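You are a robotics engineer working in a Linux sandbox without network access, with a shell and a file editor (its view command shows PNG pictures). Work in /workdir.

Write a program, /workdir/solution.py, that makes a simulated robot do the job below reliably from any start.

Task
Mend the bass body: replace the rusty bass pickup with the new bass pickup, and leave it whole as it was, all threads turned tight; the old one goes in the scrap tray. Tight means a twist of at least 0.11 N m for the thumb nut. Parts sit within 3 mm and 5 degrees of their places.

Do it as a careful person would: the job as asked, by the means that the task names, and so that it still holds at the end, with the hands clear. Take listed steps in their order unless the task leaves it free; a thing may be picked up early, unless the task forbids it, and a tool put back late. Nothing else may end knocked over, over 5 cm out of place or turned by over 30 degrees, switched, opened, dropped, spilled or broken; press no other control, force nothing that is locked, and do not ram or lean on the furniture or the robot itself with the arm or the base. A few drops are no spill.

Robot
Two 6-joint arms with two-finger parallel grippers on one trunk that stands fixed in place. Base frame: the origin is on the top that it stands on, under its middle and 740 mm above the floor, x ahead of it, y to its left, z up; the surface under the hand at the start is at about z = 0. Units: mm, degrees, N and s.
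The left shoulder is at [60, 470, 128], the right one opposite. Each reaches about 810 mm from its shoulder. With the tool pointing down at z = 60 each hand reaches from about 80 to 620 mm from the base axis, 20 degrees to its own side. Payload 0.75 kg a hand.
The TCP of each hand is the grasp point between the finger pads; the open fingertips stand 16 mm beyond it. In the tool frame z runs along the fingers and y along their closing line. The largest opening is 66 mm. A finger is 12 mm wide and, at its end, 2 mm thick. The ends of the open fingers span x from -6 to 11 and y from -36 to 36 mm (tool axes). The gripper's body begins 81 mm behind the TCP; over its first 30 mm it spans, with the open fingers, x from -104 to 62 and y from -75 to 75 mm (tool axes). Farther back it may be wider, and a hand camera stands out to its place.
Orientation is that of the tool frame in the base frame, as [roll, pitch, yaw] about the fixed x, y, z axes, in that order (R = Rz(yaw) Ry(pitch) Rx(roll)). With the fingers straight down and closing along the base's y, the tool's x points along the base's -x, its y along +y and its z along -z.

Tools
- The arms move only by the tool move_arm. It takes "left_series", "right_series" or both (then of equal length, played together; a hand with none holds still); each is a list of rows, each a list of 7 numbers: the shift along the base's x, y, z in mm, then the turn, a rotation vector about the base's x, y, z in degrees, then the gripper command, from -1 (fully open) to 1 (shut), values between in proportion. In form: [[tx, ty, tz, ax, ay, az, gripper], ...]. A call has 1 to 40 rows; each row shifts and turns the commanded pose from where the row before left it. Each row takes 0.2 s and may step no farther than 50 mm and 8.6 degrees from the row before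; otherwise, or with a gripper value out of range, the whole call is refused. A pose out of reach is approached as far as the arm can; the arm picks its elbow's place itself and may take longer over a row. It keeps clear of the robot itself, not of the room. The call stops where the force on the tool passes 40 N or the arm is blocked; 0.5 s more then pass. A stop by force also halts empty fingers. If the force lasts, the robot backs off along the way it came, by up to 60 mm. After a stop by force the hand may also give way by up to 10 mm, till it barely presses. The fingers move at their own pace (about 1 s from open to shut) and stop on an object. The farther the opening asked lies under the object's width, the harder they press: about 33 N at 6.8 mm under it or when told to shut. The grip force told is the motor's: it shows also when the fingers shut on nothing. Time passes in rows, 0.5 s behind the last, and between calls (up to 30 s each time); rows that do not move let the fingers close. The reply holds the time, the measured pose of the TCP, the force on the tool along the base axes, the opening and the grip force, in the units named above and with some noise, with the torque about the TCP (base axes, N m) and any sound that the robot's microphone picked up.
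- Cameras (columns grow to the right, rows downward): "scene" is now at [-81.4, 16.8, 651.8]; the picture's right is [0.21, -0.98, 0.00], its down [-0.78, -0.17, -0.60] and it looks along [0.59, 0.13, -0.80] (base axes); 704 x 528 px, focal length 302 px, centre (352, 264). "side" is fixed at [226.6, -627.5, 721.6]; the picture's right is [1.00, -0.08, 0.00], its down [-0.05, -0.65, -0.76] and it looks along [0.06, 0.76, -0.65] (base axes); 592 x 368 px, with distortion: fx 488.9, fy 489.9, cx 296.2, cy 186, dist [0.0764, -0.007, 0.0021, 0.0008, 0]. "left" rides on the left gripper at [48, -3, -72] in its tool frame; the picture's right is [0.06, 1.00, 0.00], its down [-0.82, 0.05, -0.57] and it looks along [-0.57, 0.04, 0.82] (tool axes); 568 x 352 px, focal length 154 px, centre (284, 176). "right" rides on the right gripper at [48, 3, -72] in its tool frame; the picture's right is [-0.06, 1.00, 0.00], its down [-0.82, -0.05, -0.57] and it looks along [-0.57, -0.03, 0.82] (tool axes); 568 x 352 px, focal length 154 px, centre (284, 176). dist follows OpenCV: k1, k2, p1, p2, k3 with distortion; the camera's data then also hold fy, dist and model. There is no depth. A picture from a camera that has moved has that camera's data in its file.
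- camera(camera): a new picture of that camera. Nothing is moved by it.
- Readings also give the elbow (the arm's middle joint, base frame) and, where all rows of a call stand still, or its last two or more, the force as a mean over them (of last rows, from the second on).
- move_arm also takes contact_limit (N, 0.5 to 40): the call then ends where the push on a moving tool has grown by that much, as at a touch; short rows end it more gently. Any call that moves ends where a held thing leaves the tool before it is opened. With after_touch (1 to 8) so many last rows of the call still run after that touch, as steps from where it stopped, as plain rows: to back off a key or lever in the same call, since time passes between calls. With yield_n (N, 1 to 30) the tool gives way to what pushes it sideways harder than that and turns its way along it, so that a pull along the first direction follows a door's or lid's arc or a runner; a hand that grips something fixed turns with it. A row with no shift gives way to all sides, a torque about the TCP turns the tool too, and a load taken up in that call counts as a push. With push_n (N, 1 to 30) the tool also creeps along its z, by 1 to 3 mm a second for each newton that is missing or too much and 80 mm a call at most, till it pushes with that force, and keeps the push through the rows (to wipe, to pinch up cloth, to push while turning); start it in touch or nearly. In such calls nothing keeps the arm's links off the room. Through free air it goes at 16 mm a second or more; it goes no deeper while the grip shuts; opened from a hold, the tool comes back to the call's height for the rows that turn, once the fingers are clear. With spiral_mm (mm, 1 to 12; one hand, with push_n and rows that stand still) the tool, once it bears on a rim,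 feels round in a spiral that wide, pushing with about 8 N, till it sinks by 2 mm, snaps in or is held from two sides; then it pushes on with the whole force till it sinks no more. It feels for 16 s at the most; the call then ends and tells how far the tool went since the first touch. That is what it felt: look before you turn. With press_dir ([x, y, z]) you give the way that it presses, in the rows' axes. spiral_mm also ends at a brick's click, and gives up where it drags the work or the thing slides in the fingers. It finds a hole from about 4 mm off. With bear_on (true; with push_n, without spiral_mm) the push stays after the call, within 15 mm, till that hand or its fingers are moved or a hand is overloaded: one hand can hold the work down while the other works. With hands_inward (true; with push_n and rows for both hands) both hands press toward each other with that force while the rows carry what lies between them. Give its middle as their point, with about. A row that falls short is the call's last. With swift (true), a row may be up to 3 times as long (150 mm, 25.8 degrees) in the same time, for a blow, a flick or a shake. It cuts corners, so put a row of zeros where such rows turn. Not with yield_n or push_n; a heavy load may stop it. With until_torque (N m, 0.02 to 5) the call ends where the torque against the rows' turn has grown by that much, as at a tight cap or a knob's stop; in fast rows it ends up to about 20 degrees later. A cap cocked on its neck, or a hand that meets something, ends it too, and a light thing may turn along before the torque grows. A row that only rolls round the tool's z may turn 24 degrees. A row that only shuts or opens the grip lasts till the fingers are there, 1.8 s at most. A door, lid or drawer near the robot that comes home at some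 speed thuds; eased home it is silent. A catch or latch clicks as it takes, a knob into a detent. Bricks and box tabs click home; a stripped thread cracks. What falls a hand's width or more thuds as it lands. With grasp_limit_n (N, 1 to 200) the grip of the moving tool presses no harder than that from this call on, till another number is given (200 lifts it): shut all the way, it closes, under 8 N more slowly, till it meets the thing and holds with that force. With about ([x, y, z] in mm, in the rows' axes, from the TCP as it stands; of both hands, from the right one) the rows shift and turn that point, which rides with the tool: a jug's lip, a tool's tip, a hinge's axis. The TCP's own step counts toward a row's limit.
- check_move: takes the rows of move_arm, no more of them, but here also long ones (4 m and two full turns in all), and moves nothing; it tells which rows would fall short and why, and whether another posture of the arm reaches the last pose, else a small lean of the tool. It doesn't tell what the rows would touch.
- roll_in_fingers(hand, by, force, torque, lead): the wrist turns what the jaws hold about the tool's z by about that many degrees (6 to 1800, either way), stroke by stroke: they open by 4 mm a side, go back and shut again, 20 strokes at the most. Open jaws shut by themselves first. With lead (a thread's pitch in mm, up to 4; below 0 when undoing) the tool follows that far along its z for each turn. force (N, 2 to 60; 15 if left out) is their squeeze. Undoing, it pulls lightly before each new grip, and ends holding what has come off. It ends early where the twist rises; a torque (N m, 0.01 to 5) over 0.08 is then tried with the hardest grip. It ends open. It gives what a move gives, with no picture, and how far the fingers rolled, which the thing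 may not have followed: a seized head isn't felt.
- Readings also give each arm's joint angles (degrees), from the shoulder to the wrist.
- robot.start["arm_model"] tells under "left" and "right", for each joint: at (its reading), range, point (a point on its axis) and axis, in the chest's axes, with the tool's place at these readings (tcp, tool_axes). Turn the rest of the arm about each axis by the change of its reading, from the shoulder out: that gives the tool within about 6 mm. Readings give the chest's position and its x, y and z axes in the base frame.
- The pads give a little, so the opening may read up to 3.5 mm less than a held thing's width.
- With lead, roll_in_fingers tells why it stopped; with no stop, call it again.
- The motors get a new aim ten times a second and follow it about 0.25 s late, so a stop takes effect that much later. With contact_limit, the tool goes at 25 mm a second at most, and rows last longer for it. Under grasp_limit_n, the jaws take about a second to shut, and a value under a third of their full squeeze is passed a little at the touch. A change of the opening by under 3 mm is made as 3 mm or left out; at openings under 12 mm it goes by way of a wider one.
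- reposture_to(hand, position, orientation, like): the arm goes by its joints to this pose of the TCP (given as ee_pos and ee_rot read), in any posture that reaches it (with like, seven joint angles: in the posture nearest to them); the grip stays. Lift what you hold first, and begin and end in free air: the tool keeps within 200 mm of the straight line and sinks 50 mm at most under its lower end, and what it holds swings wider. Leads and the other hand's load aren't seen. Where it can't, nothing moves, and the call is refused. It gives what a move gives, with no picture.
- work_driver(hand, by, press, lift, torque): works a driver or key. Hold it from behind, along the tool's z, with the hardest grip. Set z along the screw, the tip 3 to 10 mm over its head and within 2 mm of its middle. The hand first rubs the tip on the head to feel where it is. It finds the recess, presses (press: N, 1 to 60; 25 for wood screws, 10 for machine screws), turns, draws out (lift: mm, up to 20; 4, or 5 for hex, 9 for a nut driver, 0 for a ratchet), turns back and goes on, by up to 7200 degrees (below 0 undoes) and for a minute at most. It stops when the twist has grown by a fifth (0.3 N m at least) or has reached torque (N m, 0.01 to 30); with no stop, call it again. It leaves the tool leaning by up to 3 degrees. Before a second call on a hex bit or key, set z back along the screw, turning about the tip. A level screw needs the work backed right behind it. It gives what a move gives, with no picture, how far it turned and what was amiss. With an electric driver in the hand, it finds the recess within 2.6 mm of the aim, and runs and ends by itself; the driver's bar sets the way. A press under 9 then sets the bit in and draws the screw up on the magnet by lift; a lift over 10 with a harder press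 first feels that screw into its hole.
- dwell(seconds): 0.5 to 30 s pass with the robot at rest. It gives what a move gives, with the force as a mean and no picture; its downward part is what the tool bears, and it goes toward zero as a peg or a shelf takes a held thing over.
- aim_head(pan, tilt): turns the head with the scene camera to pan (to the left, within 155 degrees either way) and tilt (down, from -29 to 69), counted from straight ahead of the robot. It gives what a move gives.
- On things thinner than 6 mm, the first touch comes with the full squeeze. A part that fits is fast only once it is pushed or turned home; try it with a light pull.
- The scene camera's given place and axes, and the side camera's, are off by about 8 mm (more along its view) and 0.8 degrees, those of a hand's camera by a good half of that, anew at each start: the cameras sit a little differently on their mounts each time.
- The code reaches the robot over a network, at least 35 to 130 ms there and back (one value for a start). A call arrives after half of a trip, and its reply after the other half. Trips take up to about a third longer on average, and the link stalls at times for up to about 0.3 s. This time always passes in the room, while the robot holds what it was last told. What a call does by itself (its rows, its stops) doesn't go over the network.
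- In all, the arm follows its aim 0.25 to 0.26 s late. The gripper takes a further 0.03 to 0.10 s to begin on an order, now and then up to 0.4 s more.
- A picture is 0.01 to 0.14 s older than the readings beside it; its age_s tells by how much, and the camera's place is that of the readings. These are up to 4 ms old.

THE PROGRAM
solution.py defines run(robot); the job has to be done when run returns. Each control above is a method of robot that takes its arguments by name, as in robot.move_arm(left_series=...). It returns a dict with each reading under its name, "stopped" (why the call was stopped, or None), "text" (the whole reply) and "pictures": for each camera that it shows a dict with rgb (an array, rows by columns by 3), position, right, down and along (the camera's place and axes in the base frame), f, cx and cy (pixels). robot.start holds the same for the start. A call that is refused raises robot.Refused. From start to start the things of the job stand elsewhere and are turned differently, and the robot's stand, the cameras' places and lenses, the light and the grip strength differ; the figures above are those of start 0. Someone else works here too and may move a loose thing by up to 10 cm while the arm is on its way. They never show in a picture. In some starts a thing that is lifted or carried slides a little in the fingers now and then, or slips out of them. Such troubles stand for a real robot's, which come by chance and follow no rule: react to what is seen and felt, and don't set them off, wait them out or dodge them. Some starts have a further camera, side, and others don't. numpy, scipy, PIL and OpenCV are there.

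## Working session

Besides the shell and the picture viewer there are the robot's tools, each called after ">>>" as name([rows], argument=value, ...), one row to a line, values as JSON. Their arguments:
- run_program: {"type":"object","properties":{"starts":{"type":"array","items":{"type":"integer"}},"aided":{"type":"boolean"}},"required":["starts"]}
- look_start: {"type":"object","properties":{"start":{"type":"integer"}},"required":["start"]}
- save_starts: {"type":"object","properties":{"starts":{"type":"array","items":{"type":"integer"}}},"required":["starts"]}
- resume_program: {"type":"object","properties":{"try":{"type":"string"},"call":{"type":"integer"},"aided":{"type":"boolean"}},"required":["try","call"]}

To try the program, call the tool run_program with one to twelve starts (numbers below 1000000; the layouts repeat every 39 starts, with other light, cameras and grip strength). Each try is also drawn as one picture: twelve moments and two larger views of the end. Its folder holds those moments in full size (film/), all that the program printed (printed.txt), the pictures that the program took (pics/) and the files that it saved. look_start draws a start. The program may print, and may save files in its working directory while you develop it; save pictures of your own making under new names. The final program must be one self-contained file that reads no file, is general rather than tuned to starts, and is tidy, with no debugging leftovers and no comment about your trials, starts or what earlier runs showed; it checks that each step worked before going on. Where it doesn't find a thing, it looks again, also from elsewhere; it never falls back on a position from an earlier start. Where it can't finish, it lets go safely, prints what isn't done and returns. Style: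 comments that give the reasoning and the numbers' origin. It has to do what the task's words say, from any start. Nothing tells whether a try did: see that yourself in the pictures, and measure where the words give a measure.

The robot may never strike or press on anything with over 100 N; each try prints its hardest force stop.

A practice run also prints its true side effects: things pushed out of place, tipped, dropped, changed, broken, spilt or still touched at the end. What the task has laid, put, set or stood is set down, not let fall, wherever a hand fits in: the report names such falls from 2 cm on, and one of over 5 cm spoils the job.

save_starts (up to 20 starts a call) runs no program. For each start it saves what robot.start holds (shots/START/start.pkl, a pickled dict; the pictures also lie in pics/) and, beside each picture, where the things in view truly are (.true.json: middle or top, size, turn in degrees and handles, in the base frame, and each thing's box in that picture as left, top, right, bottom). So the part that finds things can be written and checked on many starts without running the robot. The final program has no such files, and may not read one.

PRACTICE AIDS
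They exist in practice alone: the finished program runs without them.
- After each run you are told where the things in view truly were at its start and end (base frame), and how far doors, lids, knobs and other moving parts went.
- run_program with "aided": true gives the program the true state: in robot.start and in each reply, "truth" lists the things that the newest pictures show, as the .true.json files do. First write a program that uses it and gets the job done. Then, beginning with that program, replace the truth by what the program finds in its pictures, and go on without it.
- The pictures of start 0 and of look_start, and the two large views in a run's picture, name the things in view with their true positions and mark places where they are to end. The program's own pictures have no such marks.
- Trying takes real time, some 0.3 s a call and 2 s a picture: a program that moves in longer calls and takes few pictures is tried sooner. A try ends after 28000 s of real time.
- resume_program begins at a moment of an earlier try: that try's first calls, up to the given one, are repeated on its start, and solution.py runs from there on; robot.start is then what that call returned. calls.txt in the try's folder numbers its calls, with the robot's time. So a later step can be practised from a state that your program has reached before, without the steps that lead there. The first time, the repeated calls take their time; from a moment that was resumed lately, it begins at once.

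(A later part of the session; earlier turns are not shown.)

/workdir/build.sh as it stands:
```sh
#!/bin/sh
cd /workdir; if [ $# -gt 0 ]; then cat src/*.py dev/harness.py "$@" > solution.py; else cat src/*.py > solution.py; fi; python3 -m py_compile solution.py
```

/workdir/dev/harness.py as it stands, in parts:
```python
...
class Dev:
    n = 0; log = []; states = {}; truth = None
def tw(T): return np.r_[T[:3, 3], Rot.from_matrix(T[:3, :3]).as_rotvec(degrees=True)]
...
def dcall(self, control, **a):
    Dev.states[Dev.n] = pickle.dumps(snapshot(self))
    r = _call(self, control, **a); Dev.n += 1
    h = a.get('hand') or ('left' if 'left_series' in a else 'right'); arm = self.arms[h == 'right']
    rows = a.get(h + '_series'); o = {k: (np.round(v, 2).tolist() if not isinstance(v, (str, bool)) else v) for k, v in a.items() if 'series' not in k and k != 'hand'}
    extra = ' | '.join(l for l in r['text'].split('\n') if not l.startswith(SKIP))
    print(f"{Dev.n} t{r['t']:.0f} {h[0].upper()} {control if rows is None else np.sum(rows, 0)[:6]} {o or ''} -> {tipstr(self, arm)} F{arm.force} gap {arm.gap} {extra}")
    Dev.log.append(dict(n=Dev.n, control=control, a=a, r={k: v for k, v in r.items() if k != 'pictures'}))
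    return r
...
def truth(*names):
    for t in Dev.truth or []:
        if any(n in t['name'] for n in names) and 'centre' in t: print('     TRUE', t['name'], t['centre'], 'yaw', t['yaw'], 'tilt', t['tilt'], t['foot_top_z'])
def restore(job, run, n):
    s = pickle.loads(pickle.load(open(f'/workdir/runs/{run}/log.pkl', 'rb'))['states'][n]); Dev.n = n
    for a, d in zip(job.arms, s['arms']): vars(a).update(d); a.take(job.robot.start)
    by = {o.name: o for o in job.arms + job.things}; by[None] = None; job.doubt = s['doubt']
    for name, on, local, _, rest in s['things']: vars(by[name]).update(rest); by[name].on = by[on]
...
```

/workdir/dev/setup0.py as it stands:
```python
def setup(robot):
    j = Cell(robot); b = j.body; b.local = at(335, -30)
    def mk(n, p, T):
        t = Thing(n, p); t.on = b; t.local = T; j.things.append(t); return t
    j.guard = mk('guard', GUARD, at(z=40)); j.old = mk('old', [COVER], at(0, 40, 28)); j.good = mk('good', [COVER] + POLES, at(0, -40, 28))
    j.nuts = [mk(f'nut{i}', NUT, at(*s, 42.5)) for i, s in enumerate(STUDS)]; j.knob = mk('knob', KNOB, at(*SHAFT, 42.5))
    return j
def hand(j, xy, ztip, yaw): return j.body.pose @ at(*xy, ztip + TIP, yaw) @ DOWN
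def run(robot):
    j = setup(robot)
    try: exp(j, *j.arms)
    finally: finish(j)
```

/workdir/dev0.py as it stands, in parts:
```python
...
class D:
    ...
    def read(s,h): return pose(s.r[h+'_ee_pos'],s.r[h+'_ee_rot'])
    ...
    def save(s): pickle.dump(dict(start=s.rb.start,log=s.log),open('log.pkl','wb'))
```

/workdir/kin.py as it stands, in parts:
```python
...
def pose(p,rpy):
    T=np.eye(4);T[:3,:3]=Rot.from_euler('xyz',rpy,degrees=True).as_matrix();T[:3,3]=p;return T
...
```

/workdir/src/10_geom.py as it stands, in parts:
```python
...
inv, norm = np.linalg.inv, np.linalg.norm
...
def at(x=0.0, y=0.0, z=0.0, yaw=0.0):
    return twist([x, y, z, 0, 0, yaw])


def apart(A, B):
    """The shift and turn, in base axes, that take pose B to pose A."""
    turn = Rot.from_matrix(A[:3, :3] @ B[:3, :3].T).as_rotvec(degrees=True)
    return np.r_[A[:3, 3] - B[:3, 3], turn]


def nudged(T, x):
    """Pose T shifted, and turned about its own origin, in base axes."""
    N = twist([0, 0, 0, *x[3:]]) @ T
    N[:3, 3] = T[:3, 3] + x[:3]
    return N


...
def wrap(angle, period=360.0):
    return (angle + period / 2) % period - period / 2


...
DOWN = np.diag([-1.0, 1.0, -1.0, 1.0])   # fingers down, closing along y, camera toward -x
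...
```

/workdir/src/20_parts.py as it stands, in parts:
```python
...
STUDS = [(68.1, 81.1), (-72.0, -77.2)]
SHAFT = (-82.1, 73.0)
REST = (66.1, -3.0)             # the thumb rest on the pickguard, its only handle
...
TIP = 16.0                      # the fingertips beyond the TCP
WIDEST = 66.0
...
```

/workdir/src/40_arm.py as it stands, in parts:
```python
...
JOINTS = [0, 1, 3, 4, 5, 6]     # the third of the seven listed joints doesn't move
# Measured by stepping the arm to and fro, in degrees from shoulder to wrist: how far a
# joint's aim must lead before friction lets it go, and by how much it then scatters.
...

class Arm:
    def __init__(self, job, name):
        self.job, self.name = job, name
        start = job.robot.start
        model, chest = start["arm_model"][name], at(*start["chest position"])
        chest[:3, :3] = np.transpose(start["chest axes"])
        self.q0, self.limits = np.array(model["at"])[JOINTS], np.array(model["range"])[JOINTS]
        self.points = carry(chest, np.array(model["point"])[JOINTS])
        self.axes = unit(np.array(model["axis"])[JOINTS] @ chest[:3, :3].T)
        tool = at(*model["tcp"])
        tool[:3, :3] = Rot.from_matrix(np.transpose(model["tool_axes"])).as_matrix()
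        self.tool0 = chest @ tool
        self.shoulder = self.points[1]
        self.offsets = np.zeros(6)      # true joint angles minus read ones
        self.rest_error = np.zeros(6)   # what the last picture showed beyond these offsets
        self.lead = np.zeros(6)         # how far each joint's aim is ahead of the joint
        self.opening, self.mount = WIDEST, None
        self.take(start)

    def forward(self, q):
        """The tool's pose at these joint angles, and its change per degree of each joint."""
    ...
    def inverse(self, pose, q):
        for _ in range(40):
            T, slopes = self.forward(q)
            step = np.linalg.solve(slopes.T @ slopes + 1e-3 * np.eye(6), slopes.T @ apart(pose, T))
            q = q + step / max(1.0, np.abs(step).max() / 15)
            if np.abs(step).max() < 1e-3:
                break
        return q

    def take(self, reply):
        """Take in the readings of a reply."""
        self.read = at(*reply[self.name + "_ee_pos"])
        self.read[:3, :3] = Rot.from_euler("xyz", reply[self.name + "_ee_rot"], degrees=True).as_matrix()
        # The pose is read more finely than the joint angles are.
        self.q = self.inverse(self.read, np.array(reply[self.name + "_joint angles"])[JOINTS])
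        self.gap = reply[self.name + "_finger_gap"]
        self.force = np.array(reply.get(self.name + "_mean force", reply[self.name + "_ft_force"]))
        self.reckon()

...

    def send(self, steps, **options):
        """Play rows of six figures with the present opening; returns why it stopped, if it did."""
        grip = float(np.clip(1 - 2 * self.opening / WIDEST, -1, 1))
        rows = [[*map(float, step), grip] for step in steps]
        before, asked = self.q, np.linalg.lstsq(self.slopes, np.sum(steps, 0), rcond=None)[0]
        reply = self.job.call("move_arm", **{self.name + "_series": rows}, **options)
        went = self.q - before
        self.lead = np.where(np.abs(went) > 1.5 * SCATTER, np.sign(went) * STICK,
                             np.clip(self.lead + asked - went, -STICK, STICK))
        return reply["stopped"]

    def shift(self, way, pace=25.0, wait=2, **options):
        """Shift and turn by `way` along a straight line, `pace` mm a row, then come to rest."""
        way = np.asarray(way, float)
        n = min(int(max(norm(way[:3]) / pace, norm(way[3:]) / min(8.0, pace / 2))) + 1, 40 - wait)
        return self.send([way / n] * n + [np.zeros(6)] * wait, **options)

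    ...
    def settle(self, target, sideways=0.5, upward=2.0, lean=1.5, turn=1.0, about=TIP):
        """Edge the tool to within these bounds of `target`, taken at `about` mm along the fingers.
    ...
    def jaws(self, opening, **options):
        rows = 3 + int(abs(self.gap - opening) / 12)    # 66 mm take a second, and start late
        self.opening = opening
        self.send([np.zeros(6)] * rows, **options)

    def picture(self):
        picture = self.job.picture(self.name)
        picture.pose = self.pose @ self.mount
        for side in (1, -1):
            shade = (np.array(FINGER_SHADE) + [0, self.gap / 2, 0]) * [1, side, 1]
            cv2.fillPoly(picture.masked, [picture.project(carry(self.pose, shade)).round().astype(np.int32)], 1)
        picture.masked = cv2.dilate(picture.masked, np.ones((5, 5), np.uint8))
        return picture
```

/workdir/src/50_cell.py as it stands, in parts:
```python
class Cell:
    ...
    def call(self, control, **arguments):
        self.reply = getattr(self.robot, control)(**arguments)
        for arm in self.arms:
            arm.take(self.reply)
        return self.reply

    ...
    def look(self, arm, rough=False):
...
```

View /workdir/runs/009_start0/film.png

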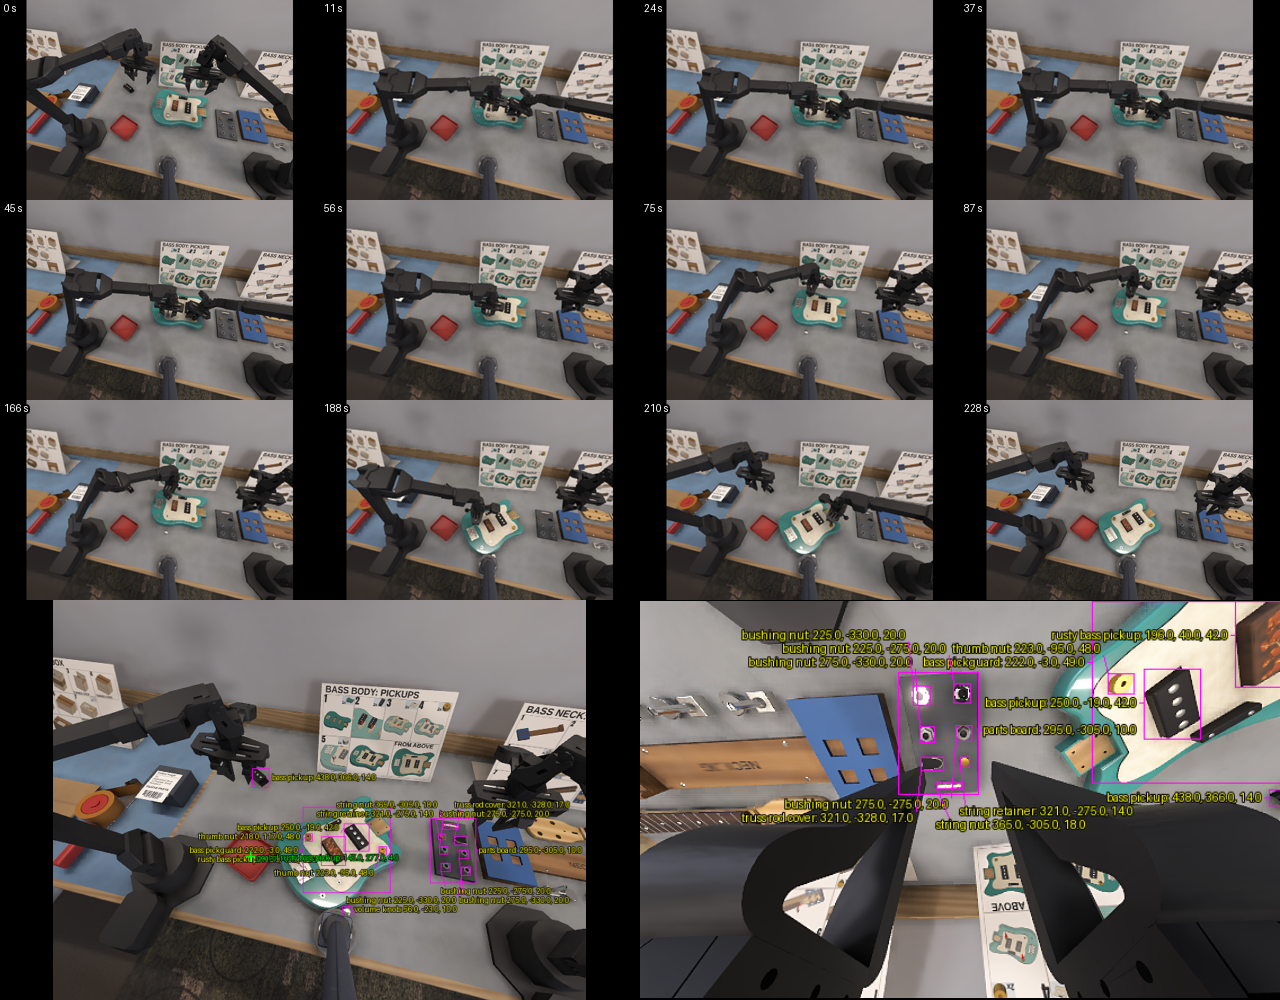

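```bash
cd /workdir
cat > lead.py <<'E'
import pickle,sys,numpy as np
src=''.join(open(f'/workdir/src/{n}').read() for n in ('10_geom.py','20_parts.py','30_vision.py','40_arm.py'))
exec(src)
np.set_printoptions(precision=2,suppress=True,linewidth=200)
D=pickle.load(open(f'runs/{sys.argv[1]}/log.pkl','rb')); name=sys.argv[2]
class J: pass
j=J(); j.robot=J(); j.robot.start=D['start']
A=Arm(j,name); aim=DOWN.copy(); aim[:3,3]=A.read[:3,3]
for e in D['log']:
    if e['control']=='camera': continue
    rows=e['a'].get(name+'_series'); q0=A.q; A.take(e['r'])
    if rows is None: continue
    for r in rows: aim=nudged(aim,np.array(r[:6]))
    qa=A.inverse(aim,A.q)
    print(e['n'],'went',A.q-q0,'lead',qa-A.q,'tq',e['r'][name+'_wrist_torque'],[k for k in e['a'] if 'series' not in k] or '')
    if e['n']>int(sys.argv[3]): break
E
python3 lead.py 009_start0 left 64; cat runs/009_start0/calls.txt | sed -n 60,72p | cut -c1-300
```

```text
2 went [ 16.41  21.64  -5.22  -0.12 -16.64  16.6 ] lead [ 0.06 -0.05 -0.27 -0.24 -1.01  0.24] tq [0.04, 0.09, -0.04] 
11 went [-1.6   0.64  6.45  4.33 -8.07  2.31] lead [-0.14  0.25  0.27  0.18 -0.71 -0.01] tq [0.13, 0.01, 0.0] 
13 went [-0.19  0.36  0.46  0.04 -0.53 -0.95] lead [-0.1   0.39  0.    0.27 -0.74  0.18] tq [0.11, 0.0, 0.0] 
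14 went [-0.13  0.12  0.34  0.34 -0.46  0.14] lead [ 0.03  0.26 -0.33 -0.18 -0.63  0.03] tq [0.06, 0.09, 0.03] 
15 went [ 0.33  0.08 -1.14 -0.61  0.83  0.17] lead [ 0.23  0.19 -0.47 -0.13 -0.75  0.14] tq [-0.12, 0.0, -0.05] 
16 went [-0.02  0.02  0.91  0.12 -0.92  0.28] lead [-0.25  0.09 -0.12  0.4  -0.54 -0.  ] tq [-0.08, -0.07, 0.0] 
17 went [-0.26  0.01 -0.55  0.24  0.77 -0.38] lead [-0.12 -0.02 -0.64  0.4  -0.49 -0.02] tq [0.0, -0.09, 0.0] 
18 went [-0.06  0.01 -0.11  0.66  0.13 -0.02] lead [-0.06 -0.03 -0.53 -0.27 -0.62  0.01] tq [-0.03, 0.03, -0.02] 
19 went [ 0.05  0.01 -0.24 -0.2   0.17 -0.08] lead [-0.11 -0.04 -0.29 -0.24 -0.79  0.09] tq [-0.01, 0.07, 0.0] 
20 went [-0.04  0.02 -0.12 -0.18  0.23  0.22] lead [-0.07 -0.06 -0.17 -0.17 -1.16 -0.13] tq [0.1, 0.07, 0.0] 
21 went [ 0.31  0.06  0.19 -0.49 -1.19  0.01] lead [ 0.1  -0.26  0.53  0.03 -1.06 -0.03] tq [0.07, 0.07, 0.07] 
22 went [-0.02 -0.07  0.55  0.02  0.82  0.06] lead [ 0.12 -0.19 -0.02  0.02 -0.86 -0.09] tq [0.05, 0.04, 0.01] 
23 went [ 0.06  0.01  0.31 -0.09 -0.35 -0.24] lead [ 0.06 -0.2  -0.33  0.11 -0.92  0.15] tq [0.1, 0.05, 0.03] 
24 went [-0.35 -0.02 -0.99  0.49 -0.23  0.47] lead [-0.05 -0.31 -0.43  0.09 -0.77  0.21] tq [-0.03, -0.06, 0.02] 
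25 went [ 0.3   0.01  0.84 -0.49  0.36 -0.11] lead [ 0.17 -0.47  0.03  0.08 -0.65 -0.13] tq [0.04, 0.03, -0.01] 
26 went [-0.27  0.01 -0.71  0.3  -0.05 -0.11] lead [-0.04 -0.61 -0.2   0.35 -1.12 -0.09] tq [0.05, 0.02, 0.01] 
27 went [ 0.21  1.15  3.71  0.1  -4.78 -0.18] lead [ 0.24  0.56 -0.41  0.24 -0.22  0.08] tq [0.11, 0.02, 0.03] 
29 went [-0.16  0.39 -1.46 -0.04  1.62 -0.06] lead [-0.06  0.25 -0.47  0.11 -0.77  0.2 ] tq [-0.08, -0.06, 0.02] 
31 went [-0.03  0.01 -0.04  0.14 -0.04  0.12] lead [-0.03  0.23 -0.43 -0.03 -0.72  0.08] tq [0.03, -0.06, 0.01] 
33 went [-0.1   0.16 -0.3   0.03  0.59  0.01] lead [ 0.07 -0.46 -0.87 -0.1  -0.04  0.18] tq [-0.23, -0.07, -0.06] 
35 went [-0.05 -0.08 -0.75 -0.07  1.48 -0.06] lead [ 0.12 -0.87 -0.91 -0.06 -0.23  0.35] tq [-0.08, -0.03, 0.01] 
39 went [ 0.03 -1.09 -3.41 -0.11  5.02  0.41] lead [ 0.1  -1.21 -0.78 -0.05 -0.34  0.33] tq [-0.08, -0.01, -0.01] 
41 went [11.25 -5.2   7.88 -0.19 -4.4  10.47] lead [ 0.25 -1.    0.01 -0.29 -0.94  0.36] tq [0.09, 0.05, 0.01] 
42 went [ -0.31   4.64   6.35  -0.1  -11.5   -0.03] lead [-0.04  0.62 -0.21  0.31 -0.67  0.01] tq [0.09, 0.03, -0.01] 
44 went [ 0.    1.11  0.52 -0.05 -1.65  0.12] lead [-0.05 -0.49 -0.72  0.35  0.98 -0.11] tq [0.21, 0.09, -0.05] ['push_n']
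46 went [-0.05  0.17  0.24  0.5  -0.41 -0.53] lead [ 0.   -0.66 -0.96 -0.15  1.39  0.42] tq [0.1, -0.02, -0.03] 
48 went [-0.02 -5.24 -7.04 -0.21 14.23  0.96] lead [ 0.02 -1.75 -2.33 -0.4   1.88  0.64] tq [-0.11, -0.02, -0.01] 
49 went [ -26.58   24.05  -47.26    2.12   24.83 -116.42] lead [ 0.23  0.57 -3.81 -0.09  2.23  0.12] tq [-0.1, -0.08, 0.02] 
51 went [  1.02  -3.07  15.14  -2.4  -14.05  -0.64] lead [ 0.25 -2.37 -1.21 -0.17  1.03  0.24] tq [0.02, 0.07, -0.02] 
53 went [-0.41 -0.57  0.34  0.42 -0.48  0.21] lead [-0.01 -2.55 -0.75 -0.06  0.58  0.58] tq [0.05, 0.04, 0.0] 
54 went [ 0.13  0.06  3.58 -0.34 -3.83  0.21] lead [ 0.31 -1.35 -1.05 -0.19  0.91  0.36] tq [-0.05, 0.01, 0.0] 
56 went [ 0.08 -0.08  0.31 -0.08 -0.31  0.17] lead [ 0.23 -1.27 -1.35 -0.11  0.71  0.19] tq [0.11, 0.08, -0.02] 
57 went [-0.17 -0.06 -1.23  0.4   0.62 -0.4 ] lead [ 0.02 -0.61 -2.32 -0.04  1.4   0.1 ] tq [0.03, -0.05, 0.0] 
58 went [ 0.04  0.26 -0.39 -0.13  0.28  0.08] lead [ 0.4  -0.34 -2.   -0.39  1.45  0.37] tq [-0.09, -0.02, -0.04] 
59 went [ 0.22  0.42  0.29 -0.31  0.2  -0.03] lead [ 0.21 -0.52 -1.23 -0.13  1.29  0.44] tq [-0.01, -0.05, -0.04] 
60 went [ 0.08  0.02  0.17 -0.02  0.14  0.39] lead [ 0.13 -0.54 -1.4  -0.34  0.63  0.04] tq [0.06, 0.05, 0.02] 
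61 went [-0.52  0.   -0.31  0.36 -0.75 -0.82] lead [ 0.1  -0.63 -1.85 -0.12  0.82  0.34] tq [0.04, -0.04, -0.02] 
62 went [ 0.03  0.04 -0.23  0.32  0.44 -0.01] lead [ 0.07 -0.67 -1.63 -0.2   0.96  0.36] tq [-0.03, 0.03, -0.02] 
63 went [-0.01  0.01  0.   -0.07  0.57  0.04] lead [ 0.08 -0.68 -1.63 -0.12  0.67  0.32] tq [0.04, 0.07, 0.02] 
64 went [-0.03 -0.   -0.03  0.46 -0.37 -0.25] lead [ 0.11 -0.67 -1.6  -0.42  0.91  0.57] tq [0.03, 0.09, 0.0] 
65 went [-0.01  0.01 -0.01 -0.11  0.28  0.23] lead [ 0.12 -0.68 -1.6  -0.31  0.8   0.34] tq [0.04, 0.09, 0.01] 
60 87.4 s move_arm
61 89.0 s move_arm
62 90.7 s move_arm
63 92.5 s move_arm
64 94.2 s move_arm
65 96.0 s move_arm
66 165.5 s roll_in_fingers
67 165.5 s camera
68 174.9 s roll_in_fingers
69 174.9 s camera
70 177.1 s roll_in_fingers
71 177.1 s camera
72 179.3 s move_arm
```

```bash
cd /workdir && cat dev/e2.py dev/e3.py; sed -i "s/print(e\['n'\],'went'.*/print(e['n'],'t',e['r']['t'],'q',A.q,'aim',qa,'lead',qa-A.q)/" lead.py; python3 lead.py 006_start0 left 64 | cut -c1-170
```

```text
def exp(j, L, R):
    R.go(at(250, -280, 220, 50) @ DOWN)
    L.opening = 36
    L.go(hand(j, SHAFT, 130, -60)); L.go(hand(j, SHAFT, 100, -60), 5)
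    out = []
    def step(dq, wait=1):
        q = L.q.copy(); _call(j, 'move_arm', left_series=[[*map(float, L.forward(L.q)[1] @ dq), 0.]] + [[0.] * 7] * wait); out.append((dq, L.q - q, L.force, j.reply['left_joint angles']))
    for i in range(4): step(np.zeros(6))
    for k, s in ((0, .08), (1, .2), (2, .2), (3, .1), (4, .1), (5, .1)):
        for sg in [1] * 7 + [-1] * 12 + [1] * 8: step(sg * s * np.eye(6)[k])
    pickle.dump(out, open('id.pkl', 'wb'))
def exp(j, L, R):
    R.go(at(250, -280, 220, 50) @ DOWN)
    L.opening = 36
    L.go(hand(j, SHAFT, 130, -60)); L.go(hand(j, SHAFT, 100, -60), 5)
    np.set_printoptions(precision=2)
    def play(seq):
        Jm = L.forward(L.q)[1]
        _call(j, 'move_arm', left_series=[[*map(float, Jm @ d), 0.] for d in seq]); return np.r_[L.q, (L.pose @ at(z=TIP))[:3, 3]]
    w = np.array([0, 0, 0, 1, 1, 1.]); z = np.zeros(6); up = np.linalg.solve(L.slopes, [0, 0, 1, 0, 0, 0]); al = np.array([.4, -1.2, 1, 1, 1, 1])
    tests = dict(fast=[1.2 * w, z, -1.2 * w, z], slow=[1.2 * w, z, -.4 * w, -.4 * w, -.4 * w, z], wait=[1.2 * w, z, -1.2 * w, z, z, z], big=[2.5 * w, z, -2 * w, -.5 * w, z],
                 up=[12 * up, z, -6 * up, -6 * up, z], allj=[1.5 * al, z, -1.5 * al, z, z], allslow=[1.5 * al, z, -.6 * al, -.5 * al, -.4 * al, z, z])
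    for k, seq in tests.items():
        play(seq); o = []; dr = []
        for i in range(9):
            o.append(play(seq))
            if i % 2: dr.append(play([z, z]) - o[-1])
        print(k, 'sd', np.std(o, 0), 'drift', np.sqrt(np.mean(np.square(dr), 0))[6:], 'mean', np.mean(o, 0)[6:])
2 t 5.3 q [65.66 22.41 75.57  0.36 82.53  5.76] aim [65.62 22.83 74.57  0.4  82.09  5.41] lead [-0.03  0.42 -1.    0.04 -0.44 -0.36]
3 t 7.5 q [65.67 24.03 78.06 -0.07 78.26  5.23] aim [65.65 24.09 78.14 -0.24 77.49  5.27] lead [-0.02  0.06  0.08 -0.18 -0.76  0.04]
```

```bash
cd /workdir && python3 - <<'E'
import pickle,numpy as np
import matplotlib; 
E
python3 - <<'E'
import pickle,numpy as np
np.set_printoptions(precision=2,suppress=True,linewidth=220)
o=pickle.load(open('/workdir/runs/006_start0/id.pkl','rb'))
dq=np.array([x[0] for x in o]);w=np.array([x[1] for x in o])
A=np.cumsum(dq,0);Q=np.cumsum(w,0)
from PIL import Image,ImageDraw
im=Image.new('RGB',(1700,1200),'white');d=ImageDraw.Draw(im)
for k in range(6):
    y0=100+k*200; sc=70
    for g in (-1,-.5,0,.5,1): d.line([0,y0-g*sc,1700,y0-g*sc],fill=(220,220,220))
    d.line([(10*i,y0-A[i,k]*sc) for i in range(len(A))],fill='blue')
    d.line([(10*i,y0-Q[i,k]*sc) for i in range(len(A))],fill='red',width=2)
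im.save('/workdir/v/a.png')
E
cat runs/007_start0/printed.txt | cut -c1-250 | tail -8
```

```text
Traceback (most recent call last):
  File "<stdin>", line 2, in <module>
ModuleNotFoundError: No module named 'matplotlib'
cat: runs/007_start0/printed.txt: No such file or directory
```

View /workdir/v/a.png

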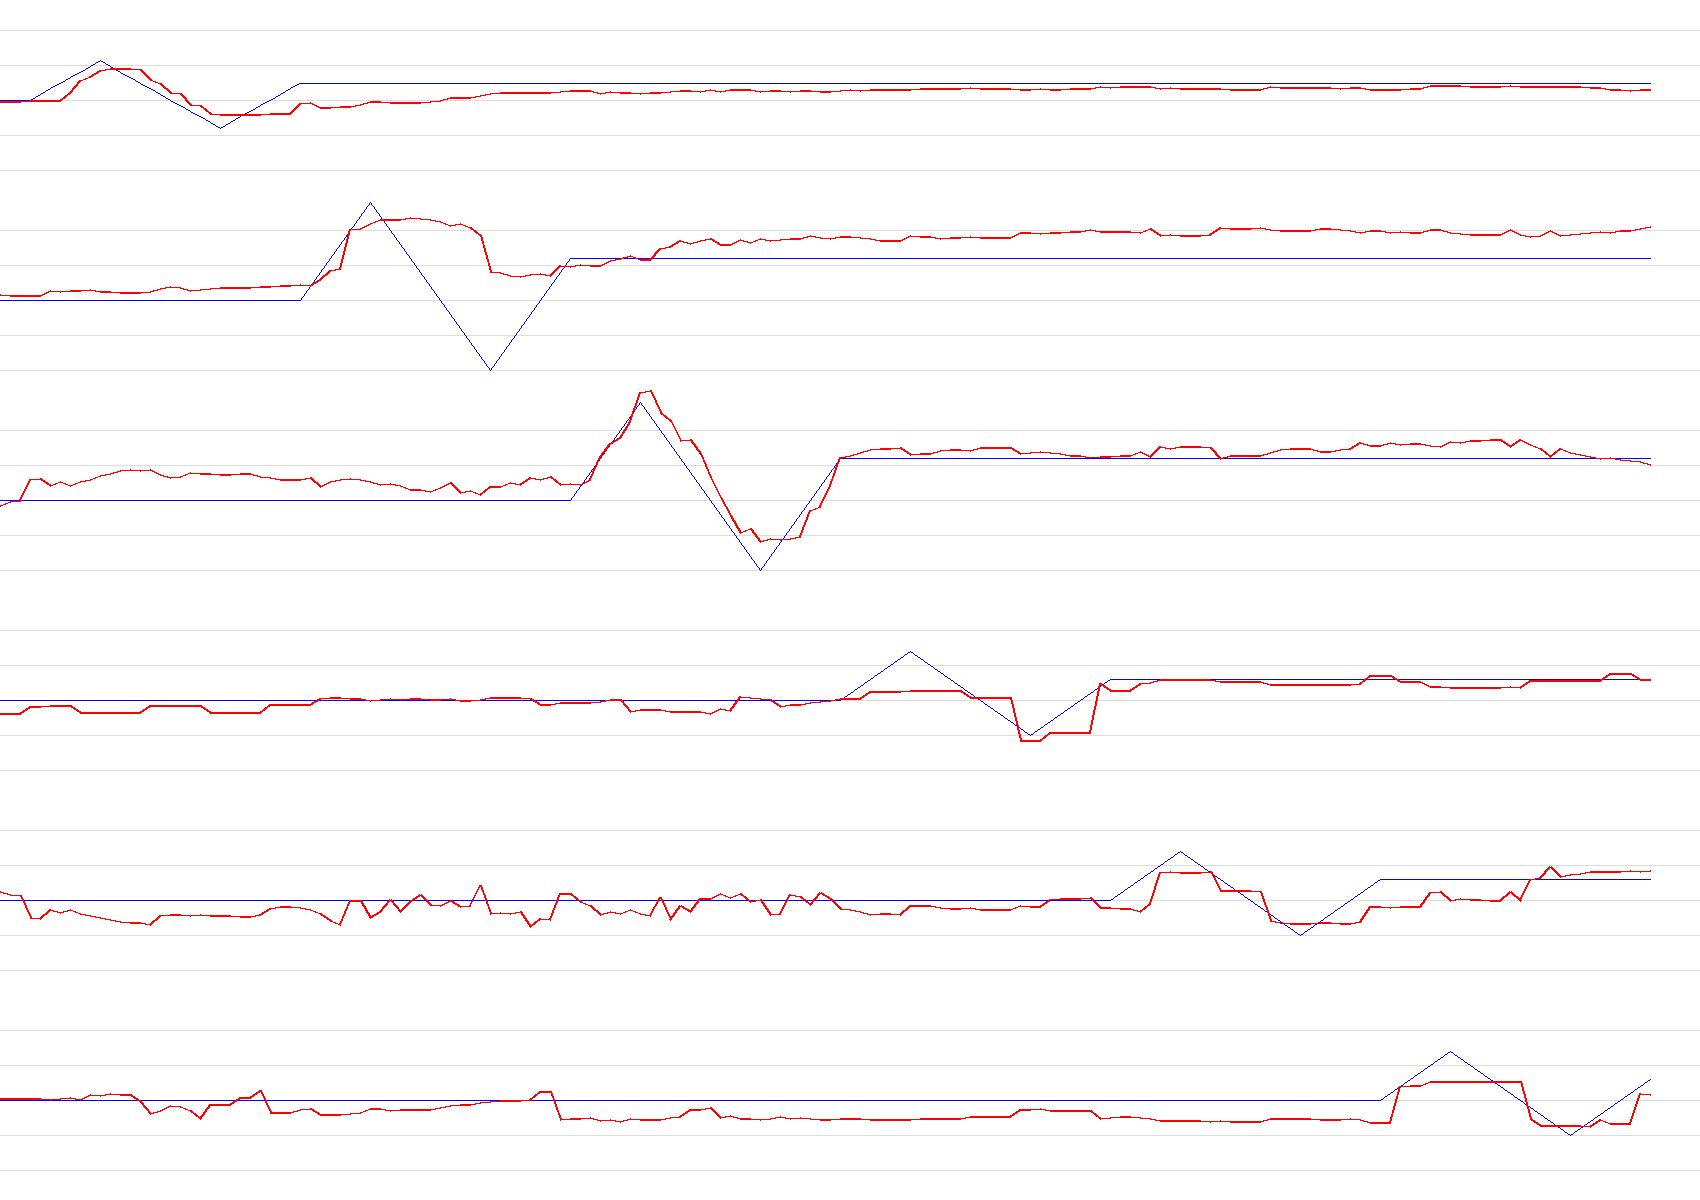

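```bash
cd /workdir
python3 - <<'E'
s=open('dev/harness.py').read()
s=s.replace("F{arm.force} gap","F{arm.force} Mz {r[h + '_wrist_torque'][2]} q6 {arm.q[5]:.0f} gap")
s=s.replace("if any(n in t['name'] for n in names) and 'centre' in t:","if any(n in t['name'] for n in names) and 'centre' in t and 'leaflet' not in t['name']:")
open('dev/harness.py','w').write(s)
E
cat > dev/e5.py <<'E'
def roll(A, by, pace=24, **o):
    n = int(abs(by) / pace) + 1
    return A.send([np.r_[0, 0, 0, -A.read[:3, 2] * by / n]] * n + [np.zeros(6)], **o)
def exp(j, L, R):
    restore(j, '009_start0', 65)
    L.opening = 28
    roll(L, -160 - L.q[5]); j.look(L)
    for k in range(8):
        L.jaws(0)
        if k == 0:
            for i in range(6): roll(L, 2)
        roll(L, 160 - L.q[5]); j.look(L); truth('thumb nut', 'body')
        z = L.pose[2, 3]
        L.shift([0, 0, 9, 0, 0, 0], 3); j.look(L); truth('thumb nut')
        if L.pose[2, 3] > z + 3: break
        L.shift([0, 0, -8.3, 0, 0, 0], 3)
        L.jaws(28); roll(L, -160 - L.q[5]); j.look(L)
    L.shift([0, 0, 8, 0, 0, 0], 3); j.look(L); truth('thumb nut')
E
./build.sh dev/setup0.py dev/e5.py
```

```text
(no output)
```

>>> resume_program(try="009_start0", call=65, aided=true)

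```text
start 0: the program ran to its end; ended at 138 s after 33 calls; force stops 0; side effects: none; picture: runs/010_start0/film.png
truly, at the start (base frame, mm): bass pickguard middle [326.0, -40.0, 49.0], turned -90.0 degrees; bass pickup middle [335.0, -70.0, 42.0], turned -90.0 degrees; bass pickup middle [438.0, 366.0, 14.0], turned -31.0 degrees; thumb nut middle [403.0, 51.0, 48.0], turned -90.0 degrees; thumb nut middle [263.0, -107.0, 48.0], turned -90.0 degrees; volume knob middle [253.0, 43.0, 53.0], turned -90.0 degrees; rusty bass pickup middle [335.0, 10.0, 42.0], turned -90.0 degrees; scrap tray top [145.0, 277.0, 4.0], turned 159.0 degrees; bass body middle [336.0, -22.0, 27.0], turned -90.0 degrees; scrap tray middle [145.0, 277.0, 12.0], turned 159.0 degrees; bushing nut middle [275.0, -275.0, 20.0], turned -90.0 degrees; bushing nut middle [225.0, -275.0, 20.0], turned -90.0 degrees; string retainer middle [321.0, -275.0, 14.0], turned -180.0 degrees; parts board middle [295.0, -305.0, 10.0], turned -90.0 degrees; string nut middle [365.0, -305.0, 18.0], turned 0.0 degrees; bushing nut middle [275.0, -330.0, 20.0], turned -90.0 degrees
truly, at the end (base frame, mm): bass pickguard middle [325.0, -38.0, 49.0], turned -90.0 degrees; bass pickup middle [334.0, -68.0, 42.0], turned -90.0 degrees; bass pickup middle [438.0, 366.0, 14.0], turned -31.0 degrees; thumb nut middle [402.0, 53.0, 49.0], turned -158.0 degrees; thumb nut middle [262.0, -105.0, 48.0], turned -90.0 degrees; volume knob middle [167.0, 35.0, 10.0], turned -90.0 degrees; rusty bass pickup middle [334.0, 12.0, 42.0], turned -90.0 degrees; scrap tray top [145.0, 277.0, 4.0], turned 159.0 degrees; bass body middle [335.0, -21.0, 27.0], turned -90.0 degrees; bushing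 nut middle [275.0, -275.0, 20.0], turned -90.0 degrees; bushing nut middle [225.0, -275.0, 20.0], turned -90.0 degrees; bushing nut middle [275.0, -330.0, 20.0], turned -90.0 degrees; bushing nut middle [225.0, -330.0, 20.0], turned -90.0 degrees; bass body leaflet middle [617.0, -46.0, 139.0], turned -85.0 degrees; string retainer middle [321.0, -275.0, 14.0], turned -180.0 degrees; truss rod cover middle [321.0, -328.0, 17.0], turned -90.0 degrees
85   look L [77.9 93.1 44.6] lean[ 3.2 -2.2] yaw -84.6 moved[-0.3  0.7  0.3 -0.2 -0.3  0.3] hits 166/192
     TRUE thumb nut [404.0, 52.0, 49.0] yaw -148.0 tilt 0 [43.0, 54.0]
     TRUE thumb nut [263.0, -105.0, 48.0] yaw -90.0 tilt 0 [43.0, 54.0]
     TRUE bass body [336.0, -21.0, 27.0] yaw -90.0 tilt 0 [0.0, 55.0]
86 t123 L [0. 0. 9. 0. 0. 0.]  -> [76.7 94.2 47.3] lean[ 3.5 -2.5] yaw -84.6 F[-1.6  2.  -1.8] Mz -0.02 q6 -34 gap 0.0 
87   look L [76.7 94.2 47.3] lean[ 3.5 -2.5] yaw -84.7 moved[ 0.1  0.   0.  -0.   0.  -0. ] hits 184/205
     TRUE thumb nut [404.0, 52.0, 49.0] yaw -148.0 tilt 0 [43.0, 54.0]
     TRUE thumb nut [263.0, -105.0, 48.0] yaw -90.0 tilt 0 [43.0, 54.0]
88 t125 L [ 0.   0.  -8.3  0.   0.   0. ]  -> [78.1 92.8 44.6] lean[ 3.1 -2. ] yaw -84.6 F[ 3.3 -3.2  1.9] Mz -0.01 q6 -34 gap 0.0 
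89 t127 L [0. 0. 0. 0. 0. 0.]  -> [83.3 97.6 44.4] lean[ 2.7 -2.4] yaw -84.1 F[ 2.9 -1.8  0.9] Mz -0.04 q6 -34 gap 27.8 
90 t129 L [   0.     0.     0.   -12.8   -1.7 -124.9]  -> [85.5 97.5 50.7] lean[ 4.2 -3.1] yaw 151.6 F[-0.1  2.9 -0.6] Mz 0.07 q6 -159 gap 27.8 
91   look L [86.8 96.4 50.7] lean[ 4.4 -3.4] yaw 151.4 moved[ 1.4 -1.1 -0.1  0.3  0.2 -0.3] hits 222/269
92 t131 L [0. 0. 0. 0. 0. 0.]  -> [80.3 92.3 49.5] lean[ 4.7 -3.7] yaw 150.2 F[-3.   3.6  0. ] Mz 0.05 q6 -160 gap 0.0 
93 t134 L [  0.    0.    0.   42.8  -1.3 316.7]  -> [79.1 93.5 43.8] lean[ 6.3 -4.3] yaw 109.1 F[ 2.  -2.1  3.3] Mz -0.04 q6 159 gap 0.0 
94   look L [79.3 93.4 43.7] lean[ 6.2 -4.1] yaw 109.1 moved[ 0.2 -0.  -0.1 -0.1 -0.1  0.1] hits 155/176
     TRUE thumb nut [402.0, 53.0, 49.0] yaw -158.0 tilt 0 [43.0, 54.0]
     TRUE thumb nut [262.0, -105.0, 48.0] yaw -90.0 tilt 0 [43.0, 54.0]
     TRUE bass body [335.0, -21.0, 27.0] yaw -90.0 tilt 0 [0.0, 55.0]
95 t136 L [0. 0. 9. 0. 0. 0.]  -> [79.1 93.5 48.5] lean[ 6.2 -4.2] yaw 109.3 F[-2.2  2.2 -1. ] Mz 0.02 q6 159 gap 0.0 
96   look L [79.2 93.5 48.6] lean[ 6.3 -4.3] yaw 109.2 moved[ 0.1 -0.   0.1  0.   0.  -0.1] hits 183/195
     TRUE thumb nut [402.0, 53.0, 49.0] yaw -158.0 tilt 0 [43.0, 54.0]
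     TRUE thumb nut [262.0, -105.0, 48.0] yaw -90.0 tilt 0 [43.0, 54.0]
97 t138 L [0. 0. 8. 0. 0. 0.]  -> [79.3 93.7 55.5] lean[ 6.3 -4.4] yaw 109.2 F[-1.6  1.9 -1.4] Mz -0.02 q6 160 gap 0.0 
98   look L [79.1 93.6 55.4] lean[ 6.3 -4.3] yaw 109.3 moved[-0.2 -0.1 -0.  -0.   0.   0.1] hits 210/218
     TRUE thumb nut [402.0, 53.0, 49.0] yaw -158.0 tilt 0 [43.0, 54.0]
     TRUE thumb nut [262.0, -105.0, 48.0] yaw -90.0 tilt 0 [43.0, 54.0]
```

```bash
cd /workdir && grep -v 'bushing\|string\|body\|263.0' runs/010_start0/printed.txt | cut -c1-320 | head -28
```

```text
66 t98 L [   0.     0.     0.    -8.    -6.9 -121.3]  -> [68.2 81.  44.7] lean[ 2.7 -0.3] yaw 148.2 F[-3.   3.2 -0.1] Mz -0.04 q6 -161 gap 28.1 
67   look L [68.4 81.1 44.6] lean[ 2.8 -0.5] yaw 148.1 moved[ 0.2  0.1 -0.1  0.2  0.2 -0.1] hits 294/349
68 t100 L [0. 0. 0. 0. 0. 0.]  -> [68.4 81.  44.6] lean[ 2.8 -0.5] yaw 148.5 F[-0.6 -0.   2. ] Mz 0.1 q6 -160 gap 17.3 
69 t101 L [0.  0.  0.  0.2 0.1 2. ]  -> [68.7 80.9 44.5] lean[ 2.8 -0.5] yaw 150.0 F[ 0.9 -1.9  4.1] Mz 0.04 q6 -159 gap 17.0 
70 t102 L [0.  0.  0.  0.2 0.1 2. ]  -> [68.9 80.9 44.5] lean[ 2.7 -0.5] yaw 152.0 F[-3.9  2.  -0.4] Mz 0.02 q6 -157 gap 16.8 
71 t103 L [0.  0.  0.  0.2 0.1 2. ]  -> [68.9 80.9 44.5] lean[ 2.7 -0.5] yaw 153.5 F[-3.   2.8  0.3] Mz -0.01 q6 -155 gap 16.8 
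72 t104 L [0.  0.  0.  0.2 0.1 2. ]  -> [68.9 80.8 44.5] lean[ 2.6 -0.5] yaw 155.3 F[-0.4 -0.1  2.6] Mz -0.11 q6 -153 gap 16.6 
73 t105 L [0.  0.  0.  0.2 0.1 2. ]  -> [68.9 80.8 44.4] lean[ 2.5 -0.6] yaw 156.8 F[-1.   0.4  0.2] Mz -0.14 q6 -152 gap 16.6 
74 t106 L [0.  0.  0.  0.2 0.1 2. ]  -> [68.9 80.8 44.4] lean[ 2.6 -0.7] yaw 158.5 F[-2.7  3.2 -0.5] Mz -0.16 q6 -150 gap 16.6 
75 t109 L [  0.    0.    0.   30.   14.3 308.2]  -> [68.4 80.3 44.6] lean[ 3.7 -0.7] yaw 109.8 F[ 1.3 -1.5  8.6] Mz -0.02 q6 161 gap 16.8 
76   look L [68.4 79.8 44.7] lean[ 3.8 -0.6] yaw 109.9 moved[-0.1 -0.5  0.  -0.   0.1  0.1] hits 192/201
     TRUE thumb nut [404.0, 52.0, 49.0] yaw -136.0 tilt 0 [43.0, 54.0]
77 t111 L [0. 0. 9. 0. 0. 0.]  -> [68.3 79.9 44.8] lean[ 3.6 -0.6] yaw 110.1 F[ 1.1 -2.2 -5.8] Mz -0.02 q6 161 gap 16.8 
78   look L [68.4 79.8 44.7] lean[ 3.6 -0.6] yaw 110.0 moved[ 0.1 -0.  -0.1  0.  -0.  -0.1] hits 188/200
     TRUE thumb nut [404.0, 52.0, 49.0] yaw -136.0 tilt 0 [43.0, 54.0]
79 t112 L [ 0.   0.  -8.3  0.   0.   0. ]  -> [68.4 79.7 44.6] lean[ 3.6 -0.6] yaw 110.0 F[ 0.7 -1.2  3.3] Mz -0.02 q6 161 gap 16.8 
80 t114 L [0. 0. 0. 0. 0. 0.]  -> [68.5 79.8 44.6] lean[ 3.6 -0.6] yaw 110.0 F[-2.2  2.1  0.3] Mz 0.04 q6 161 gap 27.8 
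81 t117 L [   0.     0.     0.   -36.5  -15.6 -318.7]  -> [77.3 82.3 42.7] lean[ 2.7 -0.8] yaw 150.4 F[ 6.8 -6.9  4.5] Mz 0.09 q6 -159 gap 27.8 
82   look L [77.6 82.6 42.5] lean[ 2.7 -0.7] yaw 150.2 moved[ 0.3  0.3 -0.2 -0.   0.  -0.2] hits 269/332
83 t119 L [0. 0. 0. 0. 0. 0.]  -> [72.8 79.  43. ] lean[ 2.8 -0.6] yaw 149.3 F[ 6.  -6.9  1.5] Mz -0.02 q6 -159 gap 15.6 
84 t121 L [  0.    0.    0.   31.9  15.1 317.4]  -> [78.2 92.4 44.3] lean[ 3.4 -2.4] yaw -84.9 F[ 1.  -0.4 -0.5] Mz -0.01 q6 -34 gap 0.0 stopped in row 6 (left hand): the held thing left the tool; the commanded pose is now the measured one
85   look L [77.9 93.1 44.6] lean[ 3.2 -2.2] yaw -84.6 moved[-0.3  0.7  0.3 -0.2 -0.3  0.3] hits 166/192
     TRUE thumb nut [404.0, 52.0, 49.0] yaw -148.0 tilt 0 [43.0, 54.0]
86 t123 L [0. 0. 9. 0. 0. 0.]  -> [76.7 94.2 47.3] lean[ 3.5 -2.5] yaw -84.6 F[-1.6  2.  -1.8] Mz -0.02 q6 -34 gap 0.0 
87   look L [76.7 94.2 47.3] lean[ 3.5 -2.5] yaw -84.7 moved[ 0.1  0.   0.  -0.   0.  -0. ] hits 184/205
     TRUE thumb nut [404.0, 52.0, 49.0] yaw -148.0 tilt 0 [43.0, 54.0]
88 t125 L [ 0.   0.  -8.3  0.   0.   0. ]  -> [78.1 92.8 44.6] lean[ 3.1 -2. ] yaw -84.6 F[ 3.3 -3.2  1.9] Mz -0.01 q6 -34 gap 0.0 
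89 t127 L [0. 0. 0. 0. 0. 0.]  -> [83.3 97.6 44.4] lean[ 2.7 -2.4] yaw -84.1 F[ 2.9 -1.8  0.9] Mz -0.04 q6 -34 gap 27.8 
```

```bash
cd /workdir
cp src/40_arm.py dev/old_arm.txt
python3 - <<'E'
s=open('src/40_arm.py').read()
head=s[:s.index("# Measured by stepping")]
mid=s[s.index("class Arm:"):s.index("    def send(self")]
tail=s[s.index("    def picture(self):"):]
const='''# Measured by stepping the arm to and fro, in degrees from shoulder to wrist: how far a joint's
# aim must lead before friction lets it go. Each joint also wanders by about WANDER.
STICK = np.array([0.15, 0.7, 0.2, 0.05, 0.08, 0.1])
WANDER = 0.2
SHOULDER, ROLL = 1, 5
SPRING = 1.5                    # N for each mm that the aim lies beyond what the tool touches


'''
mid=mid.replace('''        self.lead = np.zeros(6)         # how far each joint's aim is ahead of the joint
        self.opening, self.mount = WIDEST, None
        self.take(start)
''','''        self.sag = np.zeros(6)          # a joint's aim minus its angle, friction aside
        self.side = np.zeros(6)         # the way that each joint last went
        self.opening, self.mount = WIDEST, None
        self.take(start)
        self.aim = DOWN.copy()          # the commanded pose, which the rows step on from
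        self.aim[:3, 3] = self.read[:3, 3]
''')
mid=mid.replace('''                break
        return q
''','''                break
        q[ROLL] = wrap(q[ROLL])
        return q
''')
mid=mid.replace('''        self.force = np.array(reply.get(self.name + "_mean force", reply[self.name + "_ft_force"]))
''','''        self.force = np.array(reply[self.name + "_ft_force"])
        self.torque = reply[self.name + "_wrist_torque"][2]
''')
body='''    def joints_for(self, target):
        """The joint readings at which the tool truly is at `target`."""
        return self.inverse(nudged(target, -self.rest_error), self.q + self.offsets) - self.offsets

    def play(self, path, **options):
        """Play a row for each aim in `path`, at the present opening; returns why it stopped, if it did."""
        grip = float(np.clip(1 - 2 * self.opening / WIDEST, -1, 1))
        for first in range(0, len(path), 40):
            aims = [self.aim] + path[first:first + 40]
            rows = [[*map(float, apart(b, a)), grip] for a, b in zip(aims, aims[1:])]
            reply = self.job.call("move_arm", **{self.name + "_series": rows}, **options)
            self.aim = self.read if "commanded pose is now" in reply["text"] else aims[-1]
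            if reply["stopped"]:
                return reply["stopped"]
        return None

    def line(self, start, end, pace):
        """Aims along a straight line, `pace` mm apart, with the wrist kept off its roll stops."""
        roll = self.inverse(end, self.q)[ROLL] - self.inverse(start, self.q)[ROLL]
        roll *= np.sign(self.slopes[3:, ROLL] @ self.pose[:3, 2])
        way = apart(end @ at(yaw=-roll), start)
        turn = norm(way[3:] + roll * start[:3, 2])
        n = int(max(norm(way[:3]) / pace, turn / min(7.5, pace / 2))) + 1
        return [nudged(start, way * s) @ at(yaw=roll * s) for s in np.arange(1, n + 1) / n]

    def move(self, q, side, pace, **options):
        """Bring the joints to the readings q, each coming from its `side`, and learn their sag."""
        wanted, before = q + self.sag + STICK * side, self.q
        aim = self.forward(wanted)[0]
        stopped = self.play(self.line(self.aim, aim, pace) + [aim] * 2, **options)
        self.side = side
        if not stopped:
            # Only half of a miss is taken up, since the other half is as likely the wander.
            self.sag = self.sag + 0.5 * (q - self.q)
        return stopped

    def go(self, target, pace=25.0, **options):
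        q = self.joints_for(target)
        return self.move(q, np.where(np.abs(q - self.q) > WANDER, np.sign(q - self.q), self.side), pace, **options)

    def shift(self, way, pace=5.0, **options):
        """Shift the aim alone, for pushing and pulling."""
        aim = nudged(self.aim, np.r_[way, 0, 0, 0])
        return self.play(self.line(self.aim, aim, pace) + [aim] * 2, **options)

    def roll(self, by, pace=22.0, **options):
        """Turn the wrist alone, anticlockwise as seen from above."""
        n = int(abs(by) / pace) + 1
        path = [self.aim @ at(yaw=-by * s) for s in np.arange(1, n + 1) / n]
        return self.play(path + path[-1:], **options)

    def miss(self, target, about=TIP):
        return apart(target @ at(z=about), self.pose @ at(z=about))

    def settle(self, target, sideways=1.0, upward=1.5, lean=2.0, turn=1.5, about=TIP):
        """Edge the tool to within these bounds of `target`, taken at `about` mm along the fingers.

        The shoulder sticks the most, so it is left where it is, at the cost of a little lean.
        """
        for _ in range(12):
            error = self.miss(target, about)
            if norm(error[:2]) < sideways and abs(error[2]) < upward and norm(error[3:5]) < lean and abs(error[5]) < turn:
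                return True
            slopes = self.slopes.copy()
            slopes[:3] += np.radians(np.cross(slopes[3:].T, self.pose[:3, 2] * about)).T
            weight = 1 / np.array([sideways, sideways, upward, lean, lean, turn])
            free = np.arange(6) != SHOULDER
            step = np.zeros(6)
            step[free] = np.linalg.lstsq(slopes[:, free] * weight[:, None], error * weight, rcond=None)[0]
            if np.abs((error - slopes @ step) * weight).max() > 0.7:
                step = np.linalg.solve(slopes, error)
            side = np.where(np.abs(step) > 0.04, np.sign(step), self.side) * (step != 0)
            if self.move(self.q + step, side, 4):
                break
        return False

    def jaws(self, opening, **options):
        rows = 3 + int(abs(self.gap - opening) / 12)    # 66 mm take a second, and start late
        self.opening = opening
        return self.play([self.aim] * rows, **options)

'''
open('src/40_arm.py','w').write(head+const+mid+body+tail)
E
cat > dev/e6.py <<'E'
def exp(j, L, R):
    rng = np.random.default_rng(1); Dev.quiet = True
    np.set_printoptions(precision=2)
    for A, B, pts in ((L, R, [SHAFT, STUDS[0], (0, 40), (0, -40)]), (R, L, [STUDS[1], REST])):
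        B.go(at(250, B.shoulder[1] * .6, 220, 0) @ DOWN); A.opening = 30
        for k in range(12):
            T = hand(j, np.array(pts[k % len(pts)]) + rng.normal(0, 3, 2), 110, rng.uniform(-40, 40))
            A.go(nudged(T, [0, 0, 25, 0, 0, 0])); up = A.miss(T)[2]; A.go(T, 6); e0 = A.miss(T); n = Dev.n
            ok = A.settle(T, .6, 1.5); e1 = A.miss(T); n = Dev.n - n
            T2 = nudged(T, [0, 0, -5, 0, 0, 0]); A.go(T2, 2 + 3 * (k % 2)); e2 = A.miss(T2)
            print(A.name[0], f'up {-up:.0f}', e0[:3], n, ok, e1[:5], 'then', e2[:3], 'sag', A.sag)
E
python3 - <<'E'
s=open('/workdir/dev/harness.py').read()
s=s.replace('''    print(f"{Dev.n} t{r''','''    if not Dev.quiet: print(f"{Dev.n} t{r''').replace("truth = None","truth = None; quiet = False")
open('/workdir/dev/harness.py','w').write(s)
E
./build.sh dev/setup0.py dev/e6.py
```

```text
(no output)
```

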